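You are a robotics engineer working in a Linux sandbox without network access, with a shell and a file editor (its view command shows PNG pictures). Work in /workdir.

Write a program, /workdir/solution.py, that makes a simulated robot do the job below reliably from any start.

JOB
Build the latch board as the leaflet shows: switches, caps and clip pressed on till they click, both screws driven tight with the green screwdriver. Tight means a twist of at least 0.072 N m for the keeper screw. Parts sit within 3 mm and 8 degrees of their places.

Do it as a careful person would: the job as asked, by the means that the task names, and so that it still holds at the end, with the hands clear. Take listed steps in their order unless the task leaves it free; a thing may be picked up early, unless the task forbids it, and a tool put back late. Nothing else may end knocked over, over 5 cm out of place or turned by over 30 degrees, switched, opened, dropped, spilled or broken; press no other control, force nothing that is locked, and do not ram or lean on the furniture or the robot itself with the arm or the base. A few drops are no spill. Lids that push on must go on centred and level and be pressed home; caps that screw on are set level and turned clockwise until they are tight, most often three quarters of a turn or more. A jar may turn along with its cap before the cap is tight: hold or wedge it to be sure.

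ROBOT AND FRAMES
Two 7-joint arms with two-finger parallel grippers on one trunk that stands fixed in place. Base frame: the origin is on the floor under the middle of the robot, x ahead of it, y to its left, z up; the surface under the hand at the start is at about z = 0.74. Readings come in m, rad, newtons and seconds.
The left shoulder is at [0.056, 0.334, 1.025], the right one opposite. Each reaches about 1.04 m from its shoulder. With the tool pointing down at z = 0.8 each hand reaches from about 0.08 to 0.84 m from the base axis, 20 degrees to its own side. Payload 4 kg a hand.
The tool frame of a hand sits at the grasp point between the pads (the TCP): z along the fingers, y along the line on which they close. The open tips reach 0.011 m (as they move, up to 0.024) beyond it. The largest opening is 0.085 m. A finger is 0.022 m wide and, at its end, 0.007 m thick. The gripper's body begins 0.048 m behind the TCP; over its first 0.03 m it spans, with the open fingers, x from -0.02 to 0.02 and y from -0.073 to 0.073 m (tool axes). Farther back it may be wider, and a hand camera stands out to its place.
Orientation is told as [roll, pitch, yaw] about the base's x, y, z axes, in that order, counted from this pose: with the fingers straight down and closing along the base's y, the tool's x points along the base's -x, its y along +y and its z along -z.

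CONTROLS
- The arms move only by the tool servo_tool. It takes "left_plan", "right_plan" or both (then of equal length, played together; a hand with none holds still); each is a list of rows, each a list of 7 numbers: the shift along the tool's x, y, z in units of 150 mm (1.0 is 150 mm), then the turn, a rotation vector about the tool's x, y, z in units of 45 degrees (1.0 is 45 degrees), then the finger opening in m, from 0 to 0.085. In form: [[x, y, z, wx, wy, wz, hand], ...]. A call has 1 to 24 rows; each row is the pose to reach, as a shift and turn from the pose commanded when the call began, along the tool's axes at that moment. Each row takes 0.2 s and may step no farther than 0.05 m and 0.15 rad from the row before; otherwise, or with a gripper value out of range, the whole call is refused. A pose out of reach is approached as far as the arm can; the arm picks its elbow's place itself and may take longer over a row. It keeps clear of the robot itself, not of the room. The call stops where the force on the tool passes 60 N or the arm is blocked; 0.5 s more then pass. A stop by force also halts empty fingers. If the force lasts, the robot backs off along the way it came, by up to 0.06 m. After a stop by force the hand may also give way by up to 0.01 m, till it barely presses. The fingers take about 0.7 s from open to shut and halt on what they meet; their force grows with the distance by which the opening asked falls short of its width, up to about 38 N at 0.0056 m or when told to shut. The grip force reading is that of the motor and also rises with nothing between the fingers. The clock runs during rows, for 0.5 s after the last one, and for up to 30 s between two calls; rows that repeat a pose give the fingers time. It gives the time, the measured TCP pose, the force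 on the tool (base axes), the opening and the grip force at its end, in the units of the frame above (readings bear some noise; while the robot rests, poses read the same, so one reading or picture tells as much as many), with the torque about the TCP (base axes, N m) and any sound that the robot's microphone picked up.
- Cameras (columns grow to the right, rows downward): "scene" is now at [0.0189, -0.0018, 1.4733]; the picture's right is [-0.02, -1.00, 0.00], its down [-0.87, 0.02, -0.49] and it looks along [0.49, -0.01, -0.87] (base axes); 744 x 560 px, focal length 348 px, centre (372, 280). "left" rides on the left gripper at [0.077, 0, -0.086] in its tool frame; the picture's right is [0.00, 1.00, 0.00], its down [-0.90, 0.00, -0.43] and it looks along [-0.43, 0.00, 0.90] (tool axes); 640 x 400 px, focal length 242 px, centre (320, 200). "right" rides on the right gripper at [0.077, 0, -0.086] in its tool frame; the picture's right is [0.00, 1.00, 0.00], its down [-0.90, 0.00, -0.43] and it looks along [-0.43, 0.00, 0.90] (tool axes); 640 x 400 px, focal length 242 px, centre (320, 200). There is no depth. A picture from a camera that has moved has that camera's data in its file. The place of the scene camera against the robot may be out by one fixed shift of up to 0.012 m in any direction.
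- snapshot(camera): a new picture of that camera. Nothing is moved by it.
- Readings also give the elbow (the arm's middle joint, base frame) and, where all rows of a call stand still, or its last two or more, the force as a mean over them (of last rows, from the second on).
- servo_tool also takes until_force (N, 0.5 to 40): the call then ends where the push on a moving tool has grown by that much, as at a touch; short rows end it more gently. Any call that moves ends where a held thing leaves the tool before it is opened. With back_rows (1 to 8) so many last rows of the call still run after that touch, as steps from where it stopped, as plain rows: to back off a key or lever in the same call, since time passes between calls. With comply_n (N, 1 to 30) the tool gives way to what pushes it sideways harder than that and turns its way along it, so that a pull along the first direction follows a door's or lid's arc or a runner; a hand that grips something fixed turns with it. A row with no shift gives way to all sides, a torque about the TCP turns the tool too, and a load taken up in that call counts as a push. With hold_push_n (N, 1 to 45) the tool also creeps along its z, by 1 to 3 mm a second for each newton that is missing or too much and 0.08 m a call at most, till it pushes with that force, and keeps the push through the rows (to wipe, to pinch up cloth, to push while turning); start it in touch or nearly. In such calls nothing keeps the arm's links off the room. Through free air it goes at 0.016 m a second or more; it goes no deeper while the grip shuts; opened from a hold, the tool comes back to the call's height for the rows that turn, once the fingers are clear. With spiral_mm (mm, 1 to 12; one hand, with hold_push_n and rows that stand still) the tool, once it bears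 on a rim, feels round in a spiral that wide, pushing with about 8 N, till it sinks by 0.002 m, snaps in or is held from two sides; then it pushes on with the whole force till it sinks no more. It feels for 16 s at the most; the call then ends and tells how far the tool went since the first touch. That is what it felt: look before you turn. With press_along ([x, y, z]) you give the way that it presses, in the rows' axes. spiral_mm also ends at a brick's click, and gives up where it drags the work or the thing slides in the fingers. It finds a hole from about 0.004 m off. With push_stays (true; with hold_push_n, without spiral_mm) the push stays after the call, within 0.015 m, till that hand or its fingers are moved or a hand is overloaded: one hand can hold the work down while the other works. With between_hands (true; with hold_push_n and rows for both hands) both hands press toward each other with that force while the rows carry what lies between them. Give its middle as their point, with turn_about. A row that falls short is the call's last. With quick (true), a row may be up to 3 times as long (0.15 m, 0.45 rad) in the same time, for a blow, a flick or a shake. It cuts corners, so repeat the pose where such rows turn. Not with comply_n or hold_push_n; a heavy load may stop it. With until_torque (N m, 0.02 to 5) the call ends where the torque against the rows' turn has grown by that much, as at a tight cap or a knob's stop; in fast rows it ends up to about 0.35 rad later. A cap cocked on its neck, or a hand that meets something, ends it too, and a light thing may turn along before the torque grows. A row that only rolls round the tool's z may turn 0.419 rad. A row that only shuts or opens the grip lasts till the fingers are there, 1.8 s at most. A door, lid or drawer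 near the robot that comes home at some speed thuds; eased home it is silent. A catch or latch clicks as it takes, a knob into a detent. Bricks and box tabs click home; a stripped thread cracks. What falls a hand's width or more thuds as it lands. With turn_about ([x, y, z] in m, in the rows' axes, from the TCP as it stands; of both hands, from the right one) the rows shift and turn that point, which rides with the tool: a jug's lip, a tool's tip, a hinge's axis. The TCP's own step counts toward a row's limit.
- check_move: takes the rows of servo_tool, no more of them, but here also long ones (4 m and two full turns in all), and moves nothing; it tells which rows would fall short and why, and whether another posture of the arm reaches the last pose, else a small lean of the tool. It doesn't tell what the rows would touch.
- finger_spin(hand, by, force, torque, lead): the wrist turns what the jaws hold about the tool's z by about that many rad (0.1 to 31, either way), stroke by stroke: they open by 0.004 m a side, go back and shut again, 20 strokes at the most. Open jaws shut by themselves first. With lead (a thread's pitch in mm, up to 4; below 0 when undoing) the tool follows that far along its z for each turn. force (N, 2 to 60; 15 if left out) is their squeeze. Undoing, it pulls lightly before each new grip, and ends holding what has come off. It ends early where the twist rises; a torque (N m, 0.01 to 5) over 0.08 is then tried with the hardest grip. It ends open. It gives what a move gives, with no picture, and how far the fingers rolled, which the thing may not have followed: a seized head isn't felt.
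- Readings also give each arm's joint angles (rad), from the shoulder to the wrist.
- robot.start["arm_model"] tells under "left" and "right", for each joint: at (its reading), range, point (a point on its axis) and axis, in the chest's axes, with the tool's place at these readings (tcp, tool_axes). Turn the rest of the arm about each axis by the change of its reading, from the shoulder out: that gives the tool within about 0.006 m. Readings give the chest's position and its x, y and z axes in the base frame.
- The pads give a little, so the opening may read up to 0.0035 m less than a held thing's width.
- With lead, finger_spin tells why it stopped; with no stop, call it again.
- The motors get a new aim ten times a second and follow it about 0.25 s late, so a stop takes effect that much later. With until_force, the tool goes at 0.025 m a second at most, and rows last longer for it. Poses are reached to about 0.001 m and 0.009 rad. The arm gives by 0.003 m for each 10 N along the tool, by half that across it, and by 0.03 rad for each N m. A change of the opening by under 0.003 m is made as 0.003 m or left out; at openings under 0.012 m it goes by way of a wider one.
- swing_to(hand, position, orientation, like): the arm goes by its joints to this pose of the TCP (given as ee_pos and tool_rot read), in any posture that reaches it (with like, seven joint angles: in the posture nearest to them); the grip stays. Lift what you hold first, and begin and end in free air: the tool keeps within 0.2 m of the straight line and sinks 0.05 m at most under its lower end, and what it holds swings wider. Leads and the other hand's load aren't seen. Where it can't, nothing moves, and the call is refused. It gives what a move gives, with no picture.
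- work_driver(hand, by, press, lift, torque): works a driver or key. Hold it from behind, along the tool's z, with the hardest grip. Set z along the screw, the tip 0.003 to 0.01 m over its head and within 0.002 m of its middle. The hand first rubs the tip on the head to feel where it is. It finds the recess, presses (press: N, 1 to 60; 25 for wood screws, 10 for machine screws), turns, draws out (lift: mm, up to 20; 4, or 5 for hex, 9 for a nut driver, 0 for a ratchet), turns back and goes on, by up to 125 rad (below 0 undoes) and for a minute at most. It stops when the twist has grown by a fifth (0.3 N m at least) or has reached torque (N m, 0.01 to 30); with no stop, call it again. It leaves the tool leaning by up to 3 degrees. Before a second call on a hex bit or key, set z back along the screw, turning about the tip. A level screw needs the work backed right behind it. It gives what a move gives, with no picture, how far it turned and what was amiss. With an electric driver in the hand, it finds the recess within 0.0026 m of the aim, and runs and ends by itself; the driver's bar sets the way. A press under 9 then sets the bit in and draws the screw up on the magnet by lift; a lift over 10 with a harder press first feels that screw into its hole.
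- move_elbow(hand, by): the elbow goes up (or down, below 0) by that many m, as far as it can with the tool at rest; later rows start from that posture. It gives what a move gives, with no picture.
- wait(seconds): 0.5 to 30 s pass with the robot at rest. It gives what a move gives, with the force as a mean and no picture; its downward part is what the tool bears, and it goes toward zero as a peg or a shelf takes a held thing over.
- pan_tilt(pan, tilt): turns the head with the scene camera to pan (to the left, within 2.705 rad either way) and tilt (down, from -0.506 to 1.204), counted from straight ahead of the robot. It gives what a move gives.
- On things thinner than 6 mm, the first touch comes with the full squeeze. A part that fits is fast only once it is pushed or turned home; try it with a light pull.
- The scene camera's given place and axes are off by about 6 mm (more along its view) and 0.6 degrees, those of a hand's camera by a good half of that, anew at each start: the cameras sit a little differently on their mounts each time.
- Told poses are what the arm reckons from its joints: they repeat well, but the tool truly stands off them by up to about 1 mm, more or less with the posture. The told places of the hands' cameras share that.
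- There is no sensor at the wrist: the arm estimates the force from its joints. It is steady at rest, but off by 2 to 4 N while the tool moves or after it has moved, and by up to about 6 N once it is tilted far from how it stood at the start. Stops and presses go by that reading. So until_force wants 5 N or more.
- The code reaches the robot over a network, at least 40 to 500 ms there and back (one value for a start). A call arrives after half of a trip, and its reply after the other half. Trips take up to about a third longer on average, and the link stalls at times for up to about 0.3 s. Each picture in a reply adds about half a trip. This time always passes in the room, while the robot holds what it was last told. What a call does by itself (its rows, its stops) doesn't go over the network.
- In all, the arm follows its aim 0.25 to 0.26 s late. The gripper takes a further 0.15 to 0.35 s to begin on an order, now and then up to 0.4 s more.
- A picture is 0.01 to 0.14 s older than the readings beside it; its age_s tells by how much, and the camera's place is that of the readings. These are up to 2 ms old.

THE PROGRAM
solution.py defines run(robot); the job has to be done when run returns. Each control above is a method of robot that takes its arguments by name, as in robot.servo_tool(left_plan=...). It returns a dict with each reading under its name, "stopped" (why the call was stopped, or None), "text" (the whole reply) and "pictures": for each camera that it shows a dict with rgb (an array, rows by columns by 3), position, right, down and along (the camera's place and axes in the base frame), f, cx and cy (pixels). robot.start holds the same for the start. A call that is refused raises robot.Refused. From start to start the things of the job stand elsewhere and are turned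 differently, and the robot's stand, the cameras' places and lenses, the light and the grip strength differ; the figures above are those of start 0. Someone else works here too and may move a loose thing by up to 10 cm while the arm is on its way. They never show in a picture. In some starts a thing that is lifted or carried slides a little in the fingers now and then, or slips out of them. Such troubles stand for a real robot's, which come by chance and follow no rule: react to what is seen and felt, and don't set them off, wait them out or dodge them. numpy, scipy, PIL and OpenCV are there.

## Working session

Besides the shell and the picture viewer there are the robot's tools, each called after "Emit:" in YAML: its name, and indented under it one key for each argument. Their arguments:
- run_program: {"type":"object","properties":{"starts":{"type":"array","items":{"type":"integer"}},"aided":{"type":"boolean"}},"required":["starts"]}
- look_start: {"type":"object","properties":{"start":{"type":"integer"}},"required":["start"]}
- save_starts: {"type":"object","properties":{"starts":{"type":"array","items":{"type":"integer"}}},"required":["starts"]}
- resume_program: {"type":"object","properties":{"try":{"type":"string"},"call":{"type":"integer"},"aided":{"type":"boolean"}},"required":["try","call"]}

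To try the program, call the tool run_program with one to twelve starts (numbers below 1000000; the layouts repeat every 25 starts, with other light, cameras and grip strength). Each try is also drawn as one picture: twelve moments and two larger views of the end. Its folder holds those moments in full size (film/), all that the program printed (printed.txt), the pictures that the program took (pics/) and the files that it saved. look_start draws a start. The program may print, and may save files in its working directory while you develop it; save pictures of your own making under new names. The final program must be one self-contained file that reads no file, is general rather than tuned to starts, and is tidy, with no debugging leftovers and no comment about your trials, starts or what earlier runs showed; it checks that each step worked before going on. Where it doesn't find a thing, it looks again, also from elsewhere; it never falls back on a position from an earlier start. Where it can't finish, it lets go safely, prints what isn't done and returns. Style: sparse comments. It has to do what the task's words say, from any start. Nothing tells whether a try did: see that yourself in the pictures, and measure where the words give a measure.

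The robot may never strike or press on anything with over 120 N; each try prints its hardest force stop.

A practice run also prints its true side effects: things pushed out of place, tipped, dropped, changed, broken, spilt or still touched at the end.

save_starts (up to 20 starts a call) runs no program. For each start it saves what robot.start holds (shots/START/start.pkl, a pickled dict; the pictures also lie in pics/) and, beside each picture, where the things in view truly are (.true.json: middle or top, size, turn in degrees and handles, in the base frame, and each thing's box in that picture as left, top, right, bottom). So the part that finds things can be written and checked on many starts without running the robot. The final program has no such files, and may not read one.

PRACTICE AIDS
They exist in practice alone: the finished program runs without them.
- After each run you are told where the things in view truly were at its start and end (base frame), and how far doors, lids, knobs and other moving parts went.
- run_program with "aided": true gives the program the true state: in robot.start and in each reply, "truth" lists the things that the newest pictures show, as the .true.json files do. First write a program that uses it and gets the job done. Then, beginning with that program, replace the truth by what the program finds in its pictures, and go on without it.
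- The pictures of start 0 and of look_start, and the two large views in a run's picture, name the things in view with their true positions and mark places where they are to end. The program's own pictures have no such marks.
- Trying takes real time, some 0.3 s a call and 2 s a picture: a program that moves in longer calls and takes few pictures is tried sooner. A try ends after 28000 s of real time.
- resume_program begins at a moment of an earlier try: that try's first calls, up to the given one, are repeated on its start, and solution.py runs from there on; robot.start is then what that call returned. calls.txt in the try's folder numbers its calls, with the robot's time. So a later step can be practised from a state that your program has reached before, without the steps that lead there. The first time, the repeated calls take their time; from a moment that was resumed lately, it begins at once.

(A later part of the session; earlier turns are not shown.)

```bash
cd /workdir && cat src/65_plan.py src/70_hands.py
```

```text
# ---------------------------------------------------------------- choosing grasps

CLEAR = 0.8 * MM
RELEASE = 6 * MM
SEAT = -1
RELAY_COST = 3.0


@functools.lru_cache(None)
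def faces(kind, grip):
    """Points (from the grip's own) where both pads can bear, and points where the part is too wide for them."""
    grid = (np.indices((41, 41)).reshape(2, -1).T - 20) * MM @ np.array([e for e in (EX, EY, EZ) if not e @ grip.axis])

    def inside(reach):
        return [kind.shape.depth(grip.point + grid + s * reach * grip.axis) > 0 for s in (1, -1)]
    return grid[np.all(inside(grip.width / 2 - 0.6 * MM), 0)], grid[np.any(inside(grip.width / 2 + MM), 0)]


def bite(kind, grip, R, floors):
    """The tool's pose on the part with the most pad on it and the tips clear of the floors, and that area."""
    x, z, side = R[:, 0], R[:, 2], np.arange(-8, 8.1, 0.5) * MM
    deep = np.min([(apply(F, grip.point)[2] - CLEAR - PAD * abs(F[2, :3] @ x) - side * (F[2, :3] @ x)) / -(F[2, :3] @ z)
                   for F in floors] + [np.full(len(side), 0.012)], 0)
    bearing, wide = (np.minimum(PAD - np.abs(points @ x + side[:, None]), deep[:, None] - points @ z)
                     for points in faces(kind, grip))
    area = np.clip(bearing / (3 * MM), 0, 1).sum(1) * np.all(wide < -1.5 * MM, 1)
    k = np.argmax(area * (1 - 15 * np.abs(side)))
    return pose(grip.point - side[k] * x + (deep[k] - tip_depth(grip.width)) * z, R), area[k]


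@functools.lru_cache(None)
def grasps(kind, source, target):
    """The grasps that can take a part from one rest to another or to its seat: grips, tool poses and costs."""
    standing = pose([0, 0, 4 * MM]) if kind is KEEPER_SCREW else kind.rests[0][0]
    floors = kind.rests[source][0], standing if target == SEAT else kind.rests[target][0]
    found = []
    for grip, sign, angle in itertools.product(kind.grips, (1, -1), np.arange(0, 360, 5) * DEG):
        y = sign * grip.axis
        z = rot(y * angle) @ (EX if grip.axis is EZ else -EZ)
        leans = np.array([np.arccos(np.clip(-F[2, :3] @ z, -1, 1)) / DEG for F in floors])
        limits = (grip.lean or -1, 80 if kind is KEEPER_SCREW else grip.lean or -1) if target == SEAT else (60, 60)
        R = np.c_[np.cross(y, z), y, z]
        if kind is SCREWDRIVER and R[0, 0] < 0:
            continue
        if np.all(leans < np.add(limits, 0.1)) and all(abs(F[2, :3] @ y) < 0.01 for F in floors):
            G, area = bite(kind, grip, R, floors)
            share = area / np.count_nonzero(np.abs(faces(kind, grip)[0] @ R[:, 0]) < PAD)
            if share > 0.12:
                found.append((grip, G, 0.4 * (leans[0] / 30) ** 2 + 0.6 * (1 - share) + 8 * dist(grip.point, kind.middle)))
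    return [f[0] for f in found], np.reshape([f[1] for f in found], (-1, 4, 4)), np.array([f[2] for f in found])


def turned(T, about, period):
    """A pose and those that look the same when it is turned about the vertical."""
    return np.array([pose(about, rot(EZ * a)) @ pose(-about) @ T for a in np.arange(0, 359 * DEG, period or 15 * DEG)])


def effort(arms, places, G):
    """What each grasp costs each arm at each place of the part: [place, arm, grasp]."""
    strain = np.stack([arm.strain(places[:, None] @ G) for arm in arms], 1)
    return np.where(strain < 1, 1.2 * strain ** 2, np.inf)


def tipped(T, roll, opening):
    """The tool tipped sideways about its fingertips, for more reach, with the lower finger as high as before."""
    tips = pose([0, 0, tip_depth(opening)])
    return pose(EZ * abs(np.sin(roll)) * (opening / 2 + 0.0065)) @ T @ tips @ turn(EX, roll) @ inv(tips)


class Transfer:
    """One pick and place: the part goes from `start` to `goal`, where it lies in `rest`. G is the grasp."""

    def __init__(self, arm, grip, G, opening, roll, start, goal, rest):
        self.arm, self.grip, self.G, self.opening, self.roll = arm, grip, G, opening, roll
        self.start, self.goal, self.rest = start, goal, rest

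    @property
    def tool(self):
        return tipped(self.start @ self.G, self.roll, self.opening)


def likeness(tools, others):
    """To how many of the other poses each of these is near."""
    return sum(np.exp(-np.sum(((tools - T) * [4, 4, 4, 30]) ** 2, (-1, -2)) / 2) for T in others)


def plan(bench, arms, part, seats, last=None):
    """The first transfer on the easiest way to one of the seats, by way of a free spot if need be.

    last: the arm that has to make the last transfer.
    """
    kind, relief, spot = part.kind, bench.relief(part), bench.free_spot(part.kind, part)
    places = {r: np.array([kind.lying(r, *spot[:2], a) for a in np.arange(0, 360, 15) * DEG]) for r in range(len(kind.rests))}
    places[SEAT] = np.array(seats)
    starts = turned(part.T, part.place, kind.rests[part.rest][1])

    @functools.lru_cache(None)
    def arrival(source, target):
        grips, G, cost = grasps(kind, source, target)
        cost = effort(arms, places[target], G) + cost
        if target == SEAT:
            cost[:, [last not in (None, arm) for arm in arms]] = np.inf
            for p, g in np.argwhere(np.isfinite(cost).any(1)):
                if relief.room(places[SEAT][p] @ G[g], grips[g].width + RELEASE) < -0.6 * MM:
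                    cost[p, :, g] = np.inf
        return cost
    pairs = [(a, b) for a in places for b in places if a != SEAT and (b != SEAT or a == 0) and len(grasps(kind, a, b)[0])]
    steps = {(a, b): (effort(arms, places[a], grasps(kind, a, b)[1])[:, None] + arrival(a, b)).min((2, 3)) for a, b in pairs}
    left = {r: np.full(len(places[r]), 0 if r == SEAT else np.inf) for r in places}
    for a, b in pairs * 4:
        left[a] = np.minimum(left[a], RELAY_COST + (steps[a, b] + left[b]).min(1))
    options = []
    for target, roll in itertools.product([b for a, b in pairs if a == part.rest], (0, 6, -6, 12, -12)):
        if not roll or target == part.rest and kind not in SHINY:
            onward = arrival(part.rest, target) + left[target][:, None, None]
            G = tipped(grasps(kind, part.rest, target)[1], roll * DEG, 0)
            first = effort(arms, starts, G) + onward.min(0) + abs(roll) / 6
            first += 1.5 * likeness(starts[:, None, None] @ G, bench.failed)
            options += [(first[s, k, g] + extra, target, roll * DEG, s, k, g, gap * MM, onward[:, k, g])
                        for s, k, g in np.argwhere(np.isfinite(first))
                        for gap, extra in ((12, abs(roll)), (8, 0.3), (5, 1))]
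    for cost, target, roll, s, k, g, gap, onward in sorted(options, key=lambda o: o[0]):
        grip, G = (v[g] for v in grasps(kind, part.rest, target)[:2])
        transfer = Transfer(arms[k], grip, G, grip.width + gap, roll, starts[s], None, target)
        if min(relief.room(transfer.tool, grip.width + w) for w in (gap, 0)) > -MM:
            for p in np.argsort(onward)[:4]:
                if np.isfinite(onward[p]) and relief.room(places[target][p] @ G, grip.width + RELEASE) > -0.6 * MM:
                    transfer.goal = places[target][p]
                    return transfer
    return None


def plan_shove(bench, arms, part, seats):
    """A stroke of the shut fingers that frees a hemmed-in part: the arm and its poses."""
    relief, corners = bench.relief(part), apply(part.T, part.kind.shape.points)
    tips = np.vstack([gripper(0).solids[k].rings[-1] for k in (5, 9)])
    options = []
    for heading, length in itertools.product(np.arange(0, 360, 15) * DEG, (0.025, 0.045)):
        way = rot(EZ * heading) @ EX
        under = [np.mean(relief.fine[relief.index(corners + d * way)] > TABLE + MM) for d in np.arange(0, length + 0.011, 0.005)]
        if under[-1] > 0 or np.diff(under).max() > 0.02:
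            continue
        behind = part.place + way * (((corners - part.place) @ way).min() - 3 * MM)
        for arm, quarter, pitch in itertools.product(arms, range(4), (0, -15, 15, -30, 30)):
            R = facing(heading + quarter * np.pi / 2, pitch * DEG)
            ends = tips @ R.T
            low = ends[ends[:, 2] < ends[:, 2].min() + 4 * MM]
            start = pose(behind - low.mean(0) - way * ((low - low.mean(0)) @ way).max(), R)
            if arm.strain(start) < 0.9:
                poses = [shifted(start, d * way) for d in np.arange(0, length + 0.004, 0.005)]
                poses = [shifted(T, EZ * (MM - relief.room(T, 0))) for T in poses]
                poses[0][2, 3] = max(T[2, 3] for T in poses[:2])
                hold = corners[:, 2].max() - max(T[2, 3] for T in poses) - ends[:, 2].min()
                if hold > 1.5 * MM:
                    options.append((-min(hold, 0.006) / 0.003 + 20 * length + abs(pitch) / 60, heading, length, arm, poses))
    tried = set()
    for _, heading, length, arm, poses in sorted(options, key=lambda o: o[0]):
        if (heading, length) not in tried:
            tried.add((heading, length))
            T, part.T = part.T, shifted(part.T, rot(EZ * heading) @ EX * length)
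            if plan(bench, arms, part, seats):
                return arm, poses
            part.T = T
    return None


# ---------------------------------------------------------------- going about the bench

SAFE = 0.79
SURVEY_HEIGHT = 0.904
SLIDES = [(3, 0, 0), (-3, 0, 0), (0, 0, 3), (0, 0, -3), (3, 0, 3), (-3, 0, -3)]


class Hands:
    """Moves the two arms over the bench, one at a time, and finds, takes and lays down loose parts."""

    def __init__(self, robot):
        self.link, self.bench = Link(robot), Bench()
        self.arms = [Arm(self.link, name) for name in ("left", "right")]
        self.tumbled, self.surveys = set(), 0

    def other(self, arm):
        return self.arms[arm is self.arms[0]]

    def way(self, arm, goal, opening):
        """The easiest way up, across and down to a pose."""
        relief = self.bench.relief() if self.bench.board is not None else None
        load = apply(arm.load.T, arm.load.kind.shape.points[::5]) if arm.load else np.zeros((0, 3))
        body = np.vstack([gripper(opening).corners, load])

        def lifted(T):
            return shifted(T, EZ * max(0, SAFE - apply(T, body)[:, 2].min()))

        def cost(poses):
            strain = np.maximum(arm.strain(np.array(poses)) - max(0.8, *arm.strain(np.array([start, end]))), 0).max()
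            room = min(relief.room(T, opening, load) for T in poses) if relief else 1
            return len(poses) + 200 * strain + 20000 * max(0.006 - room, 0)
        start, end = lifted(arm.T), lifted(goal)
        poses = [lifted(T) for T in arm.route(start, end, arm.twist)]
        if cost(poses) > len(poses) + 10:
            middle = np.clip((start[:3, 3] + end[:3, 3]) / 2, [0.42, -0.3, 0.84], [0.55, 0.3, 1])
            stops = [pose(middle + [0, y * arm.side, 0], facing(yaw * DEG)) for y in (0, 0.1) for yaw in range(0, 360, 45)]
            poses = min([poses] + [[lifted(T) for T in arm.route(start, stop, arm.twist) + arm.route(stop, end)] for stop in stops],
                        key=cost)
        stops = [arm.T, start] + poses + [end, goal, goal]
        return [T for A, B in zip(stops, stops[1:]) for T in line(A, B, 0.046, 0.146)]

    def travel(self, arm, goal, grip=None, alone=True, within=0.004):
        if alone:
            self.park(self.other(arm))
        if not arm.load and grip is not None and abs(grip - arm.grip) > 0.003 and arm.T[2, 3] < SAFE:
            arm.rise(SAFE - arm.T[2, 3])
        for attempt in range(2):
            if attempt or arm.tangled:
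                self.regroup(arm)
            reply = arm.play(self.way(arm, goal, arm.opening if grip is None else max(grip, arm.opening)), grip)
            if arm.is_at(goal, within):
                return
        raise Trouble(f"the {arm.name} hand did not arrive: {reply['stopped'] or 'out of reach'}")

    def regroup(self, arm):
        """Swings an arm into its usual posture."""
        x, y, z = arm.T[:3, 3]
        arm.through(pose([min(x, 0.7), y, max(z, 0.85)], arm.T[:3, :3]))
        for stop, end in itertools.product(([min(x, 0.55), y, 0.95], [0.55, 0.3 * arm.side, 1.05]), (0.48, 0.62)):
            arm.through(pose(stop, arm.T[:3, :3]))
            try:
                reply = self.link.call("swing_to", hand=arm.name, position=[end, 0.3 * arm.side, 1.02], orientation=[0, 0, 0],
                                       like=ELBOW_UP)
            except Trouble:
                continue
            return arm.check_load(reply)

    def park(self, arm):
        place = np.array([0.33, 0.45 * arm.side, 0.95])
        if dist(arm.T[:3, 3], place) > 0.03:
            self.travel(arm, pose(place, facing(60 * DEG * arm.side)), alone=False, within=0.03)

    def look(self, arm):
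        return classify(arm.look(), arm.mat)

    def survey(self):
        """Looks the whole table over, from other places each time."""
        views, shift, yaw = [], (0, 0.05, -0.04)[self.surveys % 3], (0, 90, -60)[self.surveys % 3] * DEG
        self.surveys += 1
        for arm in self.arms:
            own = []
            for x, y in ((0.41, 0.36), (0.56, 0.36), (0.70, 0.36), (0.70, 0.12), (0.56, 0.12), (0.41, 0.12)):
                R = rot(EY * -8 * DEG * (x > 0.6)) @ facing(yaw * arm.side)
                place = [min(x - 0.06 * (1 - np.cos(yaw)), 0.7), (y + shift - 0.05 * np.sin(yaw)) * arm.side, SURVEY_HEIGHT]
                self.travel(arm, pose(place, R), WIDE, within=0.04)
                if arm.mat is None and not own:
                    arm.calibrate()
                own.append(arm.look())
            arm.mat = np.median([mat_colour(view) for view in own], 0)
            views += [classify(view, arm.mat) for view in own]
        self.bench.chart(views, self.tumbled)

    def inspect(self, place, distance, avoid=()):
        """A view of a place from this far off, facing another way than the views to avoid."""
        relief, options = self.bench.relief(), []
        for arm, yaw, pitch in itertools.product(self.arms, range(0, 360, 30), (0, -15, 15, -30, 30, -45)):
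            R = facing(yaw * DEG, pitch * DEG)
            T = pose(place - R @ [CAMERA[0, 3] - 0.13 * distance, 0, CAMERA[2, 3] + distance], R)
            if arm.strain(T) < 0.9:
                alike = sum(max((T @ CAMERA)[:3, 0] @ view.T[:3, 0], 0) for view in avoid)
                options.append(((pitch / 25) ** 2 + arm.strain(T) + np.linalg.norm(T - arm.T) * 0.4 + 4 * alike, arm, T))
        for _, arm, T in sorted(options, key=lambda o: o[0]):
            if relief.room(T, WIDE) > 0.012:
                self.travel(arm, T, WIDE, within=0.02)
                return self.look(arm)
        raise Trouble("a place could not be looked at")

    def note(self, view, kind, near=None, within=1.0):
        kinds = SHINY if kind in SHINY else (kind,)
        self.bench.take_in([p for k in kinds for p in self.bench.spot(view, k, near, within, k in self.tumbled)])

    def known(self, kind):
        return [part for part in self.bench.loose if part.kind is kind]

    def search(self, kind, place, distances):
        """Looks round a place till one more part of this kind is known; tells whether it came to that."""
        count, views = len(self.known(kind)), []
        for distance in distances:
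            with contextlib.suppress(Trouble):
                views.append(self.inspect(place, distance, views))
                self.note(views[-1], kind)
            if len(self.known(kind)) > count:
                return True
        return False

    def find(self, kind, near):
        """The loose parts of this kind, the surest and nearest to a place first. If none is known, it is searched for."""
        for afresh in (False, True):
            if afresh and not self.known(kind):
                self.survey()
            for place in self.bench.unexplained(kind)[:4]:
                if not self.known(kind):
                    self.search(kind, place, (0.16 + kind.radius,) * 2)
        if not self.known(kind):
            raise Trouble(f"no {kind.name} was found")
        return sorted(self.known(kind), key=lambda part: dist(part.place, near) + 10 * max(0.76 - part.score, 0))

    def lose(self, part):
        """Gives up where a part was thought to lie, and looks for it nearby."""
        self.bench.loose = [p for p in self.bench.loose if p is not part]
        self.search(part.kind, part.place, (0.26, 0.2, 0.26))

    def approach(self, part, transfer):
        """Looks at the part from just before the grasp; tells whether it lies as the plan took it to."""
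        arm, relief, poses = transfer.arm, self.bench.relief(), []
        for aside in (-0.025, -0.012, 0, 0.015):
            T = transfer.tool @ pose([aside, 0, -0.04])
            up = max(0.005 - relief.room(T, transfer.opening), 0)
            poses.append((max(arm.strain(shifted(T, EZ * up)), 0.9) + 10 * up + aside, shifted(T, EZ * up)))
        self.travel(arm, min(poses, key=lambda p: p[0])[1], transfer.opening, within=0.015)
        view, kind = self.look(arm), part.kind
        self.bench.loose.remove(part)
        others = len(self.known(kind))
        self.note(view, kind, part.place, 0.13)
        seen = [p for p in self.bench.loose if p.kind is kind and dist(p.place, part.place) < 0.025]
        tracked = track(view, part)
        if tracked.score > max([CREDIBLE] + [p.score + 0.03 for p in seen]):
            self.bench.take_in([tracked])
            seen = [tracked]
        if len(self.known(kind)) == others and not seen:
            self.bench.failed.append(transfer.tool)
            self.lose(part)
        if not seen:
            return None
        seen = min(seen, key=lambda p: dist(p.place, part.place))
        seen.T, planned = lengthwise(view, kind, seen.T), transfer.tool
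        transfer.start = min(turned(seen.T, seen.place, kind.rests[seen.rest][1]),
                             key=lambda T: np.linalg.norm(rotvec(inv(T) @ transfer.start)))
        if not kind.rests[seen.rest][1]:
            transfer.start = pose(transfer.start[:3, 3], (planned @ turn(EX, -transfer.roll) @ inv(transfer.G))[:3, :3])
        room = self.bench.relief(seen).room(transfer.tool, transfer.opening)
        same = dist(planned[:3, 3], transfer.tool[:3, 3]) < 0.008 and np.linalg.norm(rotvec(inv(planned) @ transfer.tool)) < 0.2
        return seen if same and room > -1.5 * MM and arm.strain(transfer.tool) < 1.1 else None

    def pick(self, part, transfer):
        arm, grip, T = transfer.arm, transfer.grip, transfer.tool
        arm.through(shifted(T, EZ * max(arm.T[2, 3] - T[2, 3], 0.02)), shifted(T, EZ * 0.018), shifted(T, EZ * 0.005), rest=1)
        touched = arm.feel_down(shifted(T, -EZ * 5 * MM))
        level = apply(arm.T, gripper(arm.opening).corners)[:, 2].min() - TABLE
        if level > apply(T, gripper(arm.opening).corners)[:, 2].min() - TABLE + 2.5 * MM:
            raise Trouble(f"the fingers met something beside the {part.kind.name}")
        level *= touched and abs(level) < 2 * MM
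        arm.play([shifted(arm.T, EZ * (T[2, 3] + level - arm.T[2, 3]))] * 4, 0.0)
        if not -3.5 * MM < arm.opening - grip.width < 4 * MM:
            arm.set_grip(transfer.opening)
            raise Trouble(f"the fingers did not close on the {part.kind.name} as they should")
        self.bench.loose.remove(part)
        held = inv(arm.T) @ shifted(transfer.start, EZ * level)
        pinch, axis = apply(held, grip.point), held[:3, :3] @ grip.axis
        square = rot(np.cross(axis, EY * np.sign(axis[1])))
        arm.load = Part(part.kind, part.rest, pose(pinch * [1, 0, 1], square) @ pose(-pinch) @ held, part.score)
        arm.width = arm.opening
        arm.rise(0.05)

    def measure_hold(self, arm, view):
        """Finds the held part in the hand's own picture; tells how far it is from where it was thought to be."""
        load, R = arm.load, arm.T[:3, :3]
        freedom = slack([2, 1, 1], [0.3, 1, 0.3]) if load.kind is SCREWDRIVER else slack([1, 1.5, 0.4], [0.3, 0.7, 1])
        before, sight = load.place, unit(load.place - CAMERA[:3, 3])
        T, _ = fit_from(SLIDES, load.kind.shape, arm.T @ load.T, [view], freedom, R, R @ sight)
        load.T = inv(arm.T) @ lengthwise(view, load.kind, T)
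        return float(np.linalg.norm(np.cross(load.place - before, sight) * [0, 1, 0]))

    def let_go(self, arm, lift=0.04):
        load, arm.load = arm.load, None
        arm.set_grip(arm.opening + RELEASE)
        T = arm.T @ load.T
        arm.rise(lift)
        return T

    def lay_down(self, arm, goal, rest):
        """Lays the held part on the table, as near to this pose as its hold allows."""
        load = arm.load
        T = goal @ inv(load.T)
        self.travel(arm, shifted(T, EZ * 0.008))
        if arm.feel_down(shifted(T, -EZ * 4 * MM)):
            arm.rise(0.5 * MM)
        self.let_go(arm)
        self.bench.loose.append(Part(load.kind, rest, goal, load.score))

    def shove(self, part, seats):
        stroke = plan_shove(self.bench, self.arms, part, seats)
        if stroke is None:
            self.bench.forget(part)
            raise Trouble(f"the {part.kind.name} lies where no grasp reaches it")
        arm, poses = stroke
        self.travel(arm, shifted(poses[0], EZ * 0.012), 0.0)
        if not arm.feel_down(poses[0]):
            arm.play(poses[1:] + poses[-1:], until_force=12)
        arm.through(shifted(arm.T, EZ * 0.03 - 0.1 * (poses[-1] - poses[0])[:3, 3]))
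        self.lose(part)

    def take(self, kind, seats, last=None):
        """Gets a part of this kind into a hand, held so that it can go to one of the seats. Gives the transfer."""
        rechecked = False
        for _ in range(14):
            parts = self.find(kind, seats[0][:3, 3])
            plans = ((part, plan(self.bench, self.arms, part, seats, last)) for part in parts)
            part, transfer = next((p for p in plans if p[1]), (parts[0], None))
            if transfer is None:
                if rechecked:
                    self.shove(part, seats)
                else:
                    self.lose(part)
                rechecked = True
                continue
            try:
                part = self.approach(part, transfer)
                if part is None:
                    continue
                self.pick(part, transfer)
            except Trouble as trouble:
                self.bench.failed += [] if isinstance(trouble, Dropped) else [transfer.tool]
                raise
            if transfer.rest == SEAT:
                return transfer
            if kind not in SHINY:
                self.measure_hold(transfer.arm, transfer.arm.look())
            self.lay_down(transfer.arm, transfer.goal, transfer.rest)
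        raise Trouble(f"the {kind.name} could not be taken")

    def set_aside(self, arm):
        """Lays the held part on a free spot."""
        load, spot = arm.load, self.bench.free_spot(arm.load.kind)
        goals = [load.kind.lying(load.rest, *spot[:2], yaw * DEG) for yaw in range(0, 360, 15)]
        self.lay_down(arm, min(goals, key=lambda P: arm.strain(P @ inv(load.T))), load.rest)

    def recover(self, trouble=None):
        """Gets the hands clear after a trouble, and looks for what fell."""
        for arm in self.arms:
            if arm.T[2, 3] < SAFE:
                arm.rise(0.03)
            if arm.load and not arm.wields:
                self.set_aside(arm)
        if isinstance(trouble, Dropped):
            self.tumbled.add(trouble.kind)
            self.search(trouble.kind, trouble.place, (0.26, 0.2, 0.26))

    def insist(self, step, *arguments, tries=8):
        """Does a step, and again after each trouble."""
        trouble = None
        for _ in range(tries):
            try:
                if trouble:
                    self.recover(trouble)
                return step(*arguments)
            except Trouble as new:
                trouble = new
                print(f"trouble: {trouble}")
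        raise trouble
```

```bash
cd /workdir && cat src/80_job.py dev/trace.py dev/vw.py dev/drv.sh dev/lib.py dev/ed.py dev/build.py; ls dev runs
```

```text
# ---------------------------------------------------------------- seating the parts

class Seat:
    """A part's place on the board. entry: how far above it (mm) the part first meets its posts;
    leeway: how far above it the part may come to a stop and still be on them."""

    def __init__(self, kind, local, entry, leeway, clicks=False):
        self.kind, self.local, self.entry, self.leeway, self.clicks = kind, local, entry * MM, leeway * MM, clicks
        self.regrasps, self.hand, self.snapped = 0, None, False

    def places(self, board):
        T = shifted(board @ self.local, EZ * 3.5 * MM * (self.kind is RETURN_SPRING))
        return turned(T, T[:3, 3], 0 if self.kind is KEEPER_SCREW else self.kind.rests[0][1])


def leaflet():
    switches = (BLACK_SWITCH, -58), (RED_SWITCH, 0), (GREY_SWITCH, 58)
    return ([Seat(kind, at(x, 30), 6.6, 3.5, True) for kind, x in switches]
            + [Seat(CAM_LEVER, at(x, y), 15, 2.5) for x, y in POSTS[:2]] + [Seat(LATCH_SLIDE, at(0, -30), 15, 2.5)]
            + [Seat(PUSH_CAP, at(x, y, 9), 6, 3.5, True) for x, y in POSTS]
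            + [Seat(WIRE_CLIP, at(72, 0), 5, 3, True), Seat(RETURN_SPRING, at(84, -30, 4.9), 4, 3)]
            + [Seat(KEEPER_BAR, BAR_SEAT, 0, 3)] + [Seat(KEEPER_SCREW, at(x, 30, 24), 11, 1.5) for x in (-94, 94)])


BAR_SEAT = at(0, 30, 11)
PROBES = [(0, 0), (1.3, 0), (-1.3, 0), (0.7, 1.2), (0.7, -1.2), (2.6, 0), (-0.7, 1.2), (-0.7, -1.2), (-2.6, 0)]


class Fitter(Hands):
    """Puts the parts on the board."""

    def on_board(self, but=None):
        return [(shape, self.bench.board @ local) for shape, local in self.bench.seated if local is not but]

    def measure_board(self, views, about, others=()):
        T, found = fit(BOARD, self.bench.board, views, slack([1.5, 1.5, 0.3], [0.02, 0.02, 0.5]),
                       others=list(others) + self.on_board(), about=about)
        if found > 0.2:
            self.bench.board = T
        return found

    def hover(self, arm, seat, local):
        """Brings the held part over its seat and measures both. Gives the view and the hand's pose at the seat."""
        self.travel(arm, shifted(self.bench.board @ local @ inv(arm.load.T), EZ * (seat.entry + 6 * MM)))
        view = arm.look()
        if seat.kind is not RETURN_SPRING and self.measure_hold(arm, view) > 1.5 * MM and seat.regrasps < 2:
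            seat.regrasps += 1
            raise Trouble(f"the {seat.kind.name} slid in the fingers")
        self.measure_board([view], (self.bench.board @ local)[:3, 3], [(seat.kind.shape, arm.T @ arm.load.T)])
        return view, self.bench.board @ local @ inv(arm.load.T)

    def thread_bar(self, arm, seat, view, T):
        """Feels a screw into the loose bar's hole and draws the bar over the post. Gives the corrected seat pose."""
        board = self.bench.board
        mouth = apply(board, seat.local[:3, 3] - EZ * 5 * MM)
        screw = [(SCREW, arm.T @ arm.load.T)]
        bar, _ = fit(BAR, board @ BAR_SEAT, [view], slack([2, 2, 0.2], [0.05, 0.05, 1]), about=mouth, others=screw,
                     reaches=(10, 8, 6, 4, 3, 2, 1.5))
        bar = lengthwise(view, KEEPER_BAR, bar, screw)
        aside = (apply(bar @ inv(board @ BAR_SEAT), mouth) - mouth) * [1, 1, 0]
        ahead, across = unit(T[:3, 2] * [1, 1, 0]), T[:3, 1]
        for a, b in PROBES:
            P = shifted(T, (a * ahead + b * across) * MM)
            arm.through(shifted(arm.T, EZ * max(P[2, 3] + 0.014 - arm.T[2, 3], 0)), shifted(P, aside + EZ * 0.014), rest=1)
            arm.feel_down(shifted(P, aside + EZ * 0.005), 5)
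            if arm.T[2, 3] - P[2, 3] < 0.007:
                arm.through(shifted(P, EZ * 0.006), step=2 * MM, rest=1)
                return P
        raise Trouble("the screw did not find the bar's hole")

    def insert(self, arm, seat, goal):
        """Lowers the held part onto its posts. Tells whether it snapped home."""
        kind, local, snaps = seat.kind, inv(self.bench.board) @ goal, self.link.snaps
        for _ in range(3):
            view, T = self.hover(arm, seat, local)
            if kind is KEEPER_SCREW:
                T = self.thread_bar(arm, seat, view, T)
            else:
                arm.through(shifted(T, EZ * (seat.entry + 2 * MM)), rest=1)
            arm.feel_down(shifted(T, -EZ * (0 if kind is RETURN_SPRING else 2 * MM)))
            if arm.T[2, 3] - T[2, 3] > seat.leeway and self.link.snaps == snaps:
                arm.push(5 if kind is KEEPER_SCREW else 10, 3, spiral_mm=3)
            if self.link.snaps > snaps:
                return True
            if arm.T[2, 3] - T[2, 3] < max(seat.leeway, 0.35 * seat.entry * (kind is not KEEPER_SCREW)):
                if seat.clicks and kind.shape is not SWITCH:
                    arm.push(28)
                    arm.rise(MM)
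                return self.link.snaps > snaps
            arm.rise(seat.entry + 0.008)
        raise Trouble(f"the {kind.name} would not go onto its seat")

    def touch(self, arm, seat, R):
        """Sets the shut fingertips on a part; tells how far above its seated top they come to rest."""
        top = apply(self.bench.board @ seat.local, EZ * seat.kind.shape.corners[:, 2].max())
        tips = np.vstack([gripper(0).solids[k].rings[-1] for k in (5, 9)]) @ R.T
        T = pose(top - tips[tips[:, 2] < tips[:, 2].min() + 0.5 * MM].mean(0), R)
        if not arm.is_at(T, 0.06, 35):
            self.travel(arm, shifted(T, EZ * 0.025), 0.0)
        arm.through(shifted(T, EZ * 0.025), rest=2, grip=0.0)
        arm.through(shifted(T, EZ * 0.008), rest=2)
        arm.feel_down(shifted(T, -EZ * 3 * MM))
        return arm.T[2, 3] - T[2, 3]

    def press(self, seat):
        """Presses a part home till it snaps."""
        (arm, R), snaps = seat.hand, self.link.snaps
        self.touch(arm, seat, R)
        for force in (30, 38, 45):
            if self.link.snaps == snaps:
                arm.push(force)
        seat.snapped = self.link.snaps > snaps
        arm.through(shifted(arm.T, EZ * 0.04), rest=1, grip=0.035)

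    def bed(self, seat):
        """Rubs the spring to and fro till it lies flat in its pocket; tells whether it does."""
        arm, R = seat.hand
        R, along = rot(np.cross(R[:, 2], -EZ)) @ R, self.bench.board[:3, 0]
        for reach in (2, 3.5, 5, 0):
            high = self.touch(arm, seat, R)
            if high > 1.5 * MM and reach:
                rub = [shifted(arm.T, along * reach * MM * np.sin(a)) for a in np.linspace(0, 2 * np.pi, 17)]
                arm.play(rub, hold_push_n=7)
            arm.through(shifted(arm.T, EZ * 0.035), rest=1, grip=0.035)
            if high < 1.5 * MM:
                return True
        return False

    def verify(self, view, seat):
        """The pose in which the part shows at its seat; None if it does not show there."""
        kind, P, others = seat.kind, self.bench.board @ seat.local, self.on_board(seat.local)
        self.measure_board([view], P[:3, 3], [(kind.shape, P)])
        P = self.bench.board @ seat.local
        T, found = fit_from([(0, 0, 3), (0, 0, 6)], kind.shape, P, [view], slack([1.5, 1.5, 0.5], [1, 1, 2]), P[:3, :3],
                            unit(P[:3, 3] - view.eye), others)
        if looks_like(view, kind, P if kind in SHINY else T) and found > 0.25:
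            return P if kind in SHINY else lengthwise(view, kind, T, others)
        return None

    def sits(self, seat, T):
        P, middle = self.bench.board @ seat.local, seat.kind.middle
        return T is not None and dist(apply(T, middle), apply(P, middle)) < 2.5 * MM

    def check(self, seat):
        """Looks at a seat, from elsewhere too unless the part shows to sit there. Gives its pose or None."""
        views = [self.look(seat.hand[0])]
        poses = [self.verify(views[0], seat)]
        while len(views) < 3 and not self.sits(seat, poses[-1]):
            views.append(self.inspect((self.bench.board @ seat.local)[:3, 3], 0.15 + 0.4 * seat.kind.radius, views))
            poses.append(self.verify(views[-1], seat))
        return next((T for T in poses[::-1] if T is not None), None)

    def install(self, seat):
        kind = seat.kind
        if seat.hand is None:
            transfer = self.take(kind, seat.places(self.bench.board))
            seat.snapped = self.insert(transfer.arm, seat, transfer.goal)
            seat.hand = transfer.arm, transfer.arm.T[:3, :3]
            self.let_go(transfer.arm, 0.035)
        if seat.clicks and not seat.snapped:
            self.verify(self.look(seat.hand[0]), seat)
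            self.press(seat)
        propped = kind is RETURN_SPRING and not self.bed(seat)
        T = seat.places(self.bench.board)[0] if propped else self.check(seat)
        place = (self.bench.board @ seat.local)[:3, 3]
        if not self.sits(seat, T) and not seat.snapped:
            if T is not None:
                self.bench.loose.append(Part(kind, 0, T, 1))
            if T is not None or self.search(kind, place, (0.26, 0.26)):
                seat.hand = None
                raise Trouble(f"the {kind.name} is not on its seat")
            print(f"the {kind.name} went onto its seat, but does not show clearly there")
        self.bench.failed = []
        self.bench.seated.append((kind.shape, seat.local))


# ---- development tracing
import re, pickle, traceback, time as _time
np.set_printoptions(precision=1, suppress=True, linewidth=220)
_LOG = open('log.txt', 'w'); _N = [0, 0, 0.0]; _DEPTH = [0]; _JOINTS = []; _JOB = []
def log(*a):
    print(f"{_N[0]:4d} {_N[2]:6.0f} " + ' ' * _DEPTH[0], *a, file=_LOG, flush=True)
def fmt(x):
    if isinstance(x, Arm): return x.name[0].upper()
    if isinstance(x, Kind): return x.name
    if isinstance(x, Seat): return f"<{x.kind.name} {x.local[0,3]*1000:.0f},{x.local[1,3]*1000:.0f}>"
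    if isinstance(x, Part): return f"<{x.kind.name} r{x.rest} {x.place[:2]*1000} yaw{np.arctan2(*(x.T@inv(x.kind.rests[x.rest][0]))[1::-1,0])/DEG:.0f} s{x.score:.2f}>"
    if isinstance(x, Transfer): return f"<T {fmt(x.arm)} w{x.grip.width*1000:.0f}/{x.opening*1000:.0f} lean{np.arccos(min(1,-x.tool[2,2]))/DEG:.0f} roll{x.roll/DEG:.0f} st{x.arm.strain(x.tool):.1f} ->{x.rest} g{apply(inv(x.G),x.grip.point)*1000}>"
    if isinstance(x, View): return f"pic{getattr(x,'n','?')}"
    if isinstance(x, np.ndarray) and x.shape == (4, 4): return f"{x[:3,3]*1000}{rotvec(x)/DEG}"
    if isinstance(x, np.ndarray) and x.shape == (3,): return f"{x*1000}"
    if isinstance(x, np.ndarray): return '..'
    if isinstance(x, (float, np.floating)): return f"{x:.3g}"
    if isinstance(x, (tuple, list)): return '(' + ' '.join(fmt(k) for k in x[:4]) + ')'
    if isinstance(x, (Bench, Shape, Hands, dict)): return ''
    return str(x)[:60]
_call = Link.call
def _traced_call(self, control, **k):
    r = _call(self, control, **k); _N[0] += 1; _N[2] = r.get('time', _N[2])
    if control == 'snapshot': return r
    _JOINTS.append((_N[0], {a: r[a] for a in r if 'joint angles' in a or 'ee_pos' in a or 'tool_rot' in a}))
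    hand = k.get('hand') or ('left' if 'left_plan' in k else 'right')
    s = [re.sub(r'; the commanded pose.*', '', l).replace('the force on the tool changed by as much as was asked', 'FORCE') for l in r['text'].split('\n') if not re.match(r'(left|right)[_ ]|chest|head pan|time|stops so far|hardest', l)]
    o = {a: b for a, b in k.items() if 'plan' not in a and a not in ('press_along', 'turn_about')}
    if s or o or _VERBOSE: log('.', hand[0], len(k.get(hand + '_plan', [])), o or '', np.array(r[hand + '_ee_pos']) * 1000, 'F', np.array(r[hand + '_wrist_force']), f"Mz{r[hand+'_moment'][2]:.2f} w{r[hand+'_opening']*1000:.1f}", ' | '.join(s)[:260])
    return r
Link.call = _traced_call; _VERBOSE = False
_look = Arm.look
_VIEWS = []
def _traced_look(self):
    v = _look(self); v.n = _N[0]; _VIEWS.append(dict(n=v.n, arm=self.name, T=self.T, cam=v.T, w=self.opening, f=v.f, centre=v.centre, mat=self.mat, load=self.load and (self.load.kind.name, self.load.T), board=_JOB[0].bench.board, truth=self.link.readings.get('truth'), jpg=cv2.imencode('.png', v.rgb.astype('u1'))[1])); _true_hold(self); return v
Arm.look = _traced_look
def _wrap(owner, name, after=None, before=True):
    f = owner[name] if isinstance(owner, dict) else getattr(owner, name)
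    def g(*a, **k):
        if before: log(name, *[fmt(x) for x in a])
        pre = after(a, None, None) if after else None
        _DEPTH[0] += 1
        try: r = f(*a, **k)
        except Exception as e:
            _DEPTH[0] -= 1; log('!!', name, type(e).__name__, e); raise
        _DEPTH[0] -= 1
        if after: log('=', name, after(a, r, pre or 0))
        elif r is not None or not before: log('=', name, fmt(r))
        return r
    if isinstance(owner, dict): owner[name] = g
    else: setattr(owner, name, g)
def _hold(a, r, pre):
    if pre is None: return [a[1].load.T]
    k = a[1].load.kind
    return f"{fmt(a[2])} found {r*1000:.1f} d{(apply(a[1].load.T,k.middle)-apply(pre[0],k.middle))*1000} r{rotvec(a[1].load.T@inv(pre[0]))/DEG}"
def _board(a, r, pre):
    b = a[0].bench.board
    if pre is None: return [b]
    return f"{fmt(a[1])} found {fmt(r)} d{(apply(b@inv(pre[0]),a[2])-a[2])*1000} r{rotvec(b@inv(pre[0]))/DEG}"
for _n in 'install take pick lay_down insert press shove recover regroup survey inspect lose fetch_driver return_driver drive hand_over thread_bar report set_aside search withdraw finish bed'.split():
    if hasattr(Job, _n): _wrap(Job, _n)
for _n in 'approach find touch'.split(): _wrap(Job, _n, before=False)
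_wrap(globals(), 'plan', before=False); _wrap(globals(), 'track', before=False)
def _drv(a, r, pre):
    if pre is None: return [a[1].load.T]
    return f"found {fmt(r)} tip {apply(a[1].load.T,TIP)*1000} d{(apply(a[1].load.T,TIP)-apply(pre[0],TIP))*1000} r{rotvec(a[1].load.T@inv(pre[0]))/DEG}"
_wrap(Job, 'measure_driver', _drv, False); _wrap(Job, 'true_up', _drv, False)
def _ver(a, r, pre):
    if pre is None: return [0]
    P = a[0].bench.board @ a[2].local
    return f"{fmt(a[1])} " + ('NONE' if r is None else f"{(apply(r,a[2].kind.middle)-apply(P,a[2].kind.middle))*1000} r{rotvec(r@inv(P))/DEG}")
_wrap(Job, 'verify', _ver, False)
_NAMES = {'clip': 'wire clip', 'cap': 'push cap', 'spring': 'spring', 'screw': 'keeper screw', 'black switch': 'black micro', 'red switch': 'red micro', 'grey switch': 'grey micro'}
def _true_hold(arm):
    if not arm.load or not arm.link.readings.get('truth'): return
    p = apply(arm.T @ arm.load.T, arm.load.kind.middle); n = _NAMES.get(arm.load.kind.name, arm.load.kind.name)
    c = [t for t in arm.link.readings['truth'] if n in t['name'] and 'centre' in t and dist(t['centre'], p) < 0.03]
    if c:
        t = min(c, key=lambda t: dist(t['centre'], p)); log('  truth in hand', (t['centre'] - p) @ arm.T[:3, :3] * 1000, 'tilt', t.get('tilt'))
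_wrap(Job, 'measure_hold', _hold, False); _wrap(Job, 'measure_board', _board, False)
_init = Job.__init__
def _traced_init(self, robot): _init(self, robot); _JOB.append(self)
Job.__init__ = _traced_init
_run = run
def run(robot):
    try: _run(robot)
    except Exception: log(traceback.format_exc()); print(traceback.format_exc()[-150:])
    finally: log('end'); pickle.dump(_JOINTS, open('joints.pkl', 'wb')); pickle.dump(_VIEWS, open('views.pkl', 'wb'))
import sys,pickle; sys.path.insert(0,'/workdir/dev')
import numpy as np, cv2, glob
from mont import mont
def views(run):
    d=glob.glob(f'/workdir/runs/{run}*')[0]
    return {v['n']:v for v in pickle.load(open(d+'/views.pkl','rb'))}
def rgb(v): return cv2.imdecode(v['jpg'],1)
def view(g,v,classify=True):
    pic=dict(rgb=rgb(v),f=v['f'],cx=v['centre'][0]+.5,cy=v['centre'][1]+.5,right=[1,0,0],down=[0,1,0],along=[0,0,1],position=[0,0,0])
    w=g['View'](pic,v['cam'])
    for s in g['gripper'](v['w']).solids[4:]: w.paint(s,v['T'],w.blind)
    w.blind=cv2.dilate(w.blind,np.ones((3,3),np.uint8)); w.opening=v['w']; w.tool=v['T']
    return g['classify'](w,v['mat']) if classify else w
if __name__=='__main__':
    # vw.py out cols crop scale run:n ...
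    ims=[]
    for a in sys.argv[5:]:
        r,ns=a.split(':'); V=views(r)
        for n in ns.split(','):
            n=int(n); k=max(m for m in V if m<=n); ims.append(rgb(V[k]))
    crop=eval(sys.argv[3])
    mont(ims,sys.argv[1],int(sys.argv[2]),crop=crop,scale=float(sys.argv[4]))
f=$(ls -d runs/$1*|head -1)/log.txt; n=$(grep -n " drive " $f | head -1 | cut -d: -f1)
tail -n +$n $f | awk '/ report /{gsub(/\[ */,"[");s=$0; sub(/.*report +/,"",s); gsub(/ False/,"",s); printf "%s; ", s; p=1; next} /!!/{if(d!=$1){if(p)print ""; p=0; print; d=$1}; next} /measure_driver|true_up| drive |hand_over|withdraw|regroup|return_driver|lay_down| pick /{if(p)print ""; p=0; print}' | sed 's/  */ /g' | head -${2:-40} | cut -c1-${3:-330}
import glob, sys, pickle
sys.path.insert(0,'/workdir/dev')
from mont import mont
def load(g, upto='99'):
    for f in sorted(glob.glob('/workdir/src/[0-9]*.py')):
        if f.split('/')[-1][:2]<=upto: exec(compile(open(f).read(),f,'exec'),g)
def sub(p,a,b,n=1):
    p={'A':'40_arm','H':'70_hands','J':'80_job','D':'90_driver','S':'55_seeing','B':'60_bench','P':'65_plan','K':'50_kinds','M':'30_models','F':'20_fit'}.get(p,p)
    p=p if '/' in p else f'/workdir/src/{p}.py'
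    s=open(p).read(); assert s.count(a)>=1,(p,a); open(p,'w').write(s.replace(a,b) if n==0 else s.replace(a,b,n))
import glob, sys
files=sorted(glob.glob('/workdir/src/[0-9]*.py'))
args=sys.argv[1:]
if args and args[0].isdigit():
    files=[f for f in files if f.split('/')[-1][:2]<=args[0]]; args=args[1:]
open('/workdir/solution.py','w').write(''.join(open(f).read() for f in files+['/workdir/dev/'+a for a in args]))
import py_compile; py_compile.compile('/workdir/solution.py',cfile='/tmp/x.pyc',doraise=True)
dev:
base0.py
build.py
dimfit.py
drv.sh
e1.py
e2.py
e3.py
ed.py
fake.py
fit_all.py
fit_board.py
fit_driver.py
fit_fing.py
fit_parts.py
he.py
lib.py
mont.py
rectparts.py
s1.py
scr.py
showlog.py
slides.py
sv.py
t_see.py
top.py
trace.py
vw.py
x0.py
x1.py
x10.py
x2.py
x3.py
x4.py
x5.py
x6.py
x7.py
x8.py
x9.py
y1.py
y2.py

runs:
002_start0
003_start0
004_start0
005_start0
006_start0
007_start0
008_start0
009_start0
010_start0
011_start0
012_start0
013_start0
014_start0
015_start0
016_start0
017_start0
018_start25
018_start26
018_start27
018_start28
018_start29
018_start30
018_start31
018_start32
018_start33
018_start34
018_start35
018_start36
019_start0
019_start3
020_start0
020_start2
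020_start3
020_start5
021_start0
021_start4
021_start6
021_start7
022_start6
023_start6
024_start1
024_start4
024_start7
025_start1
```

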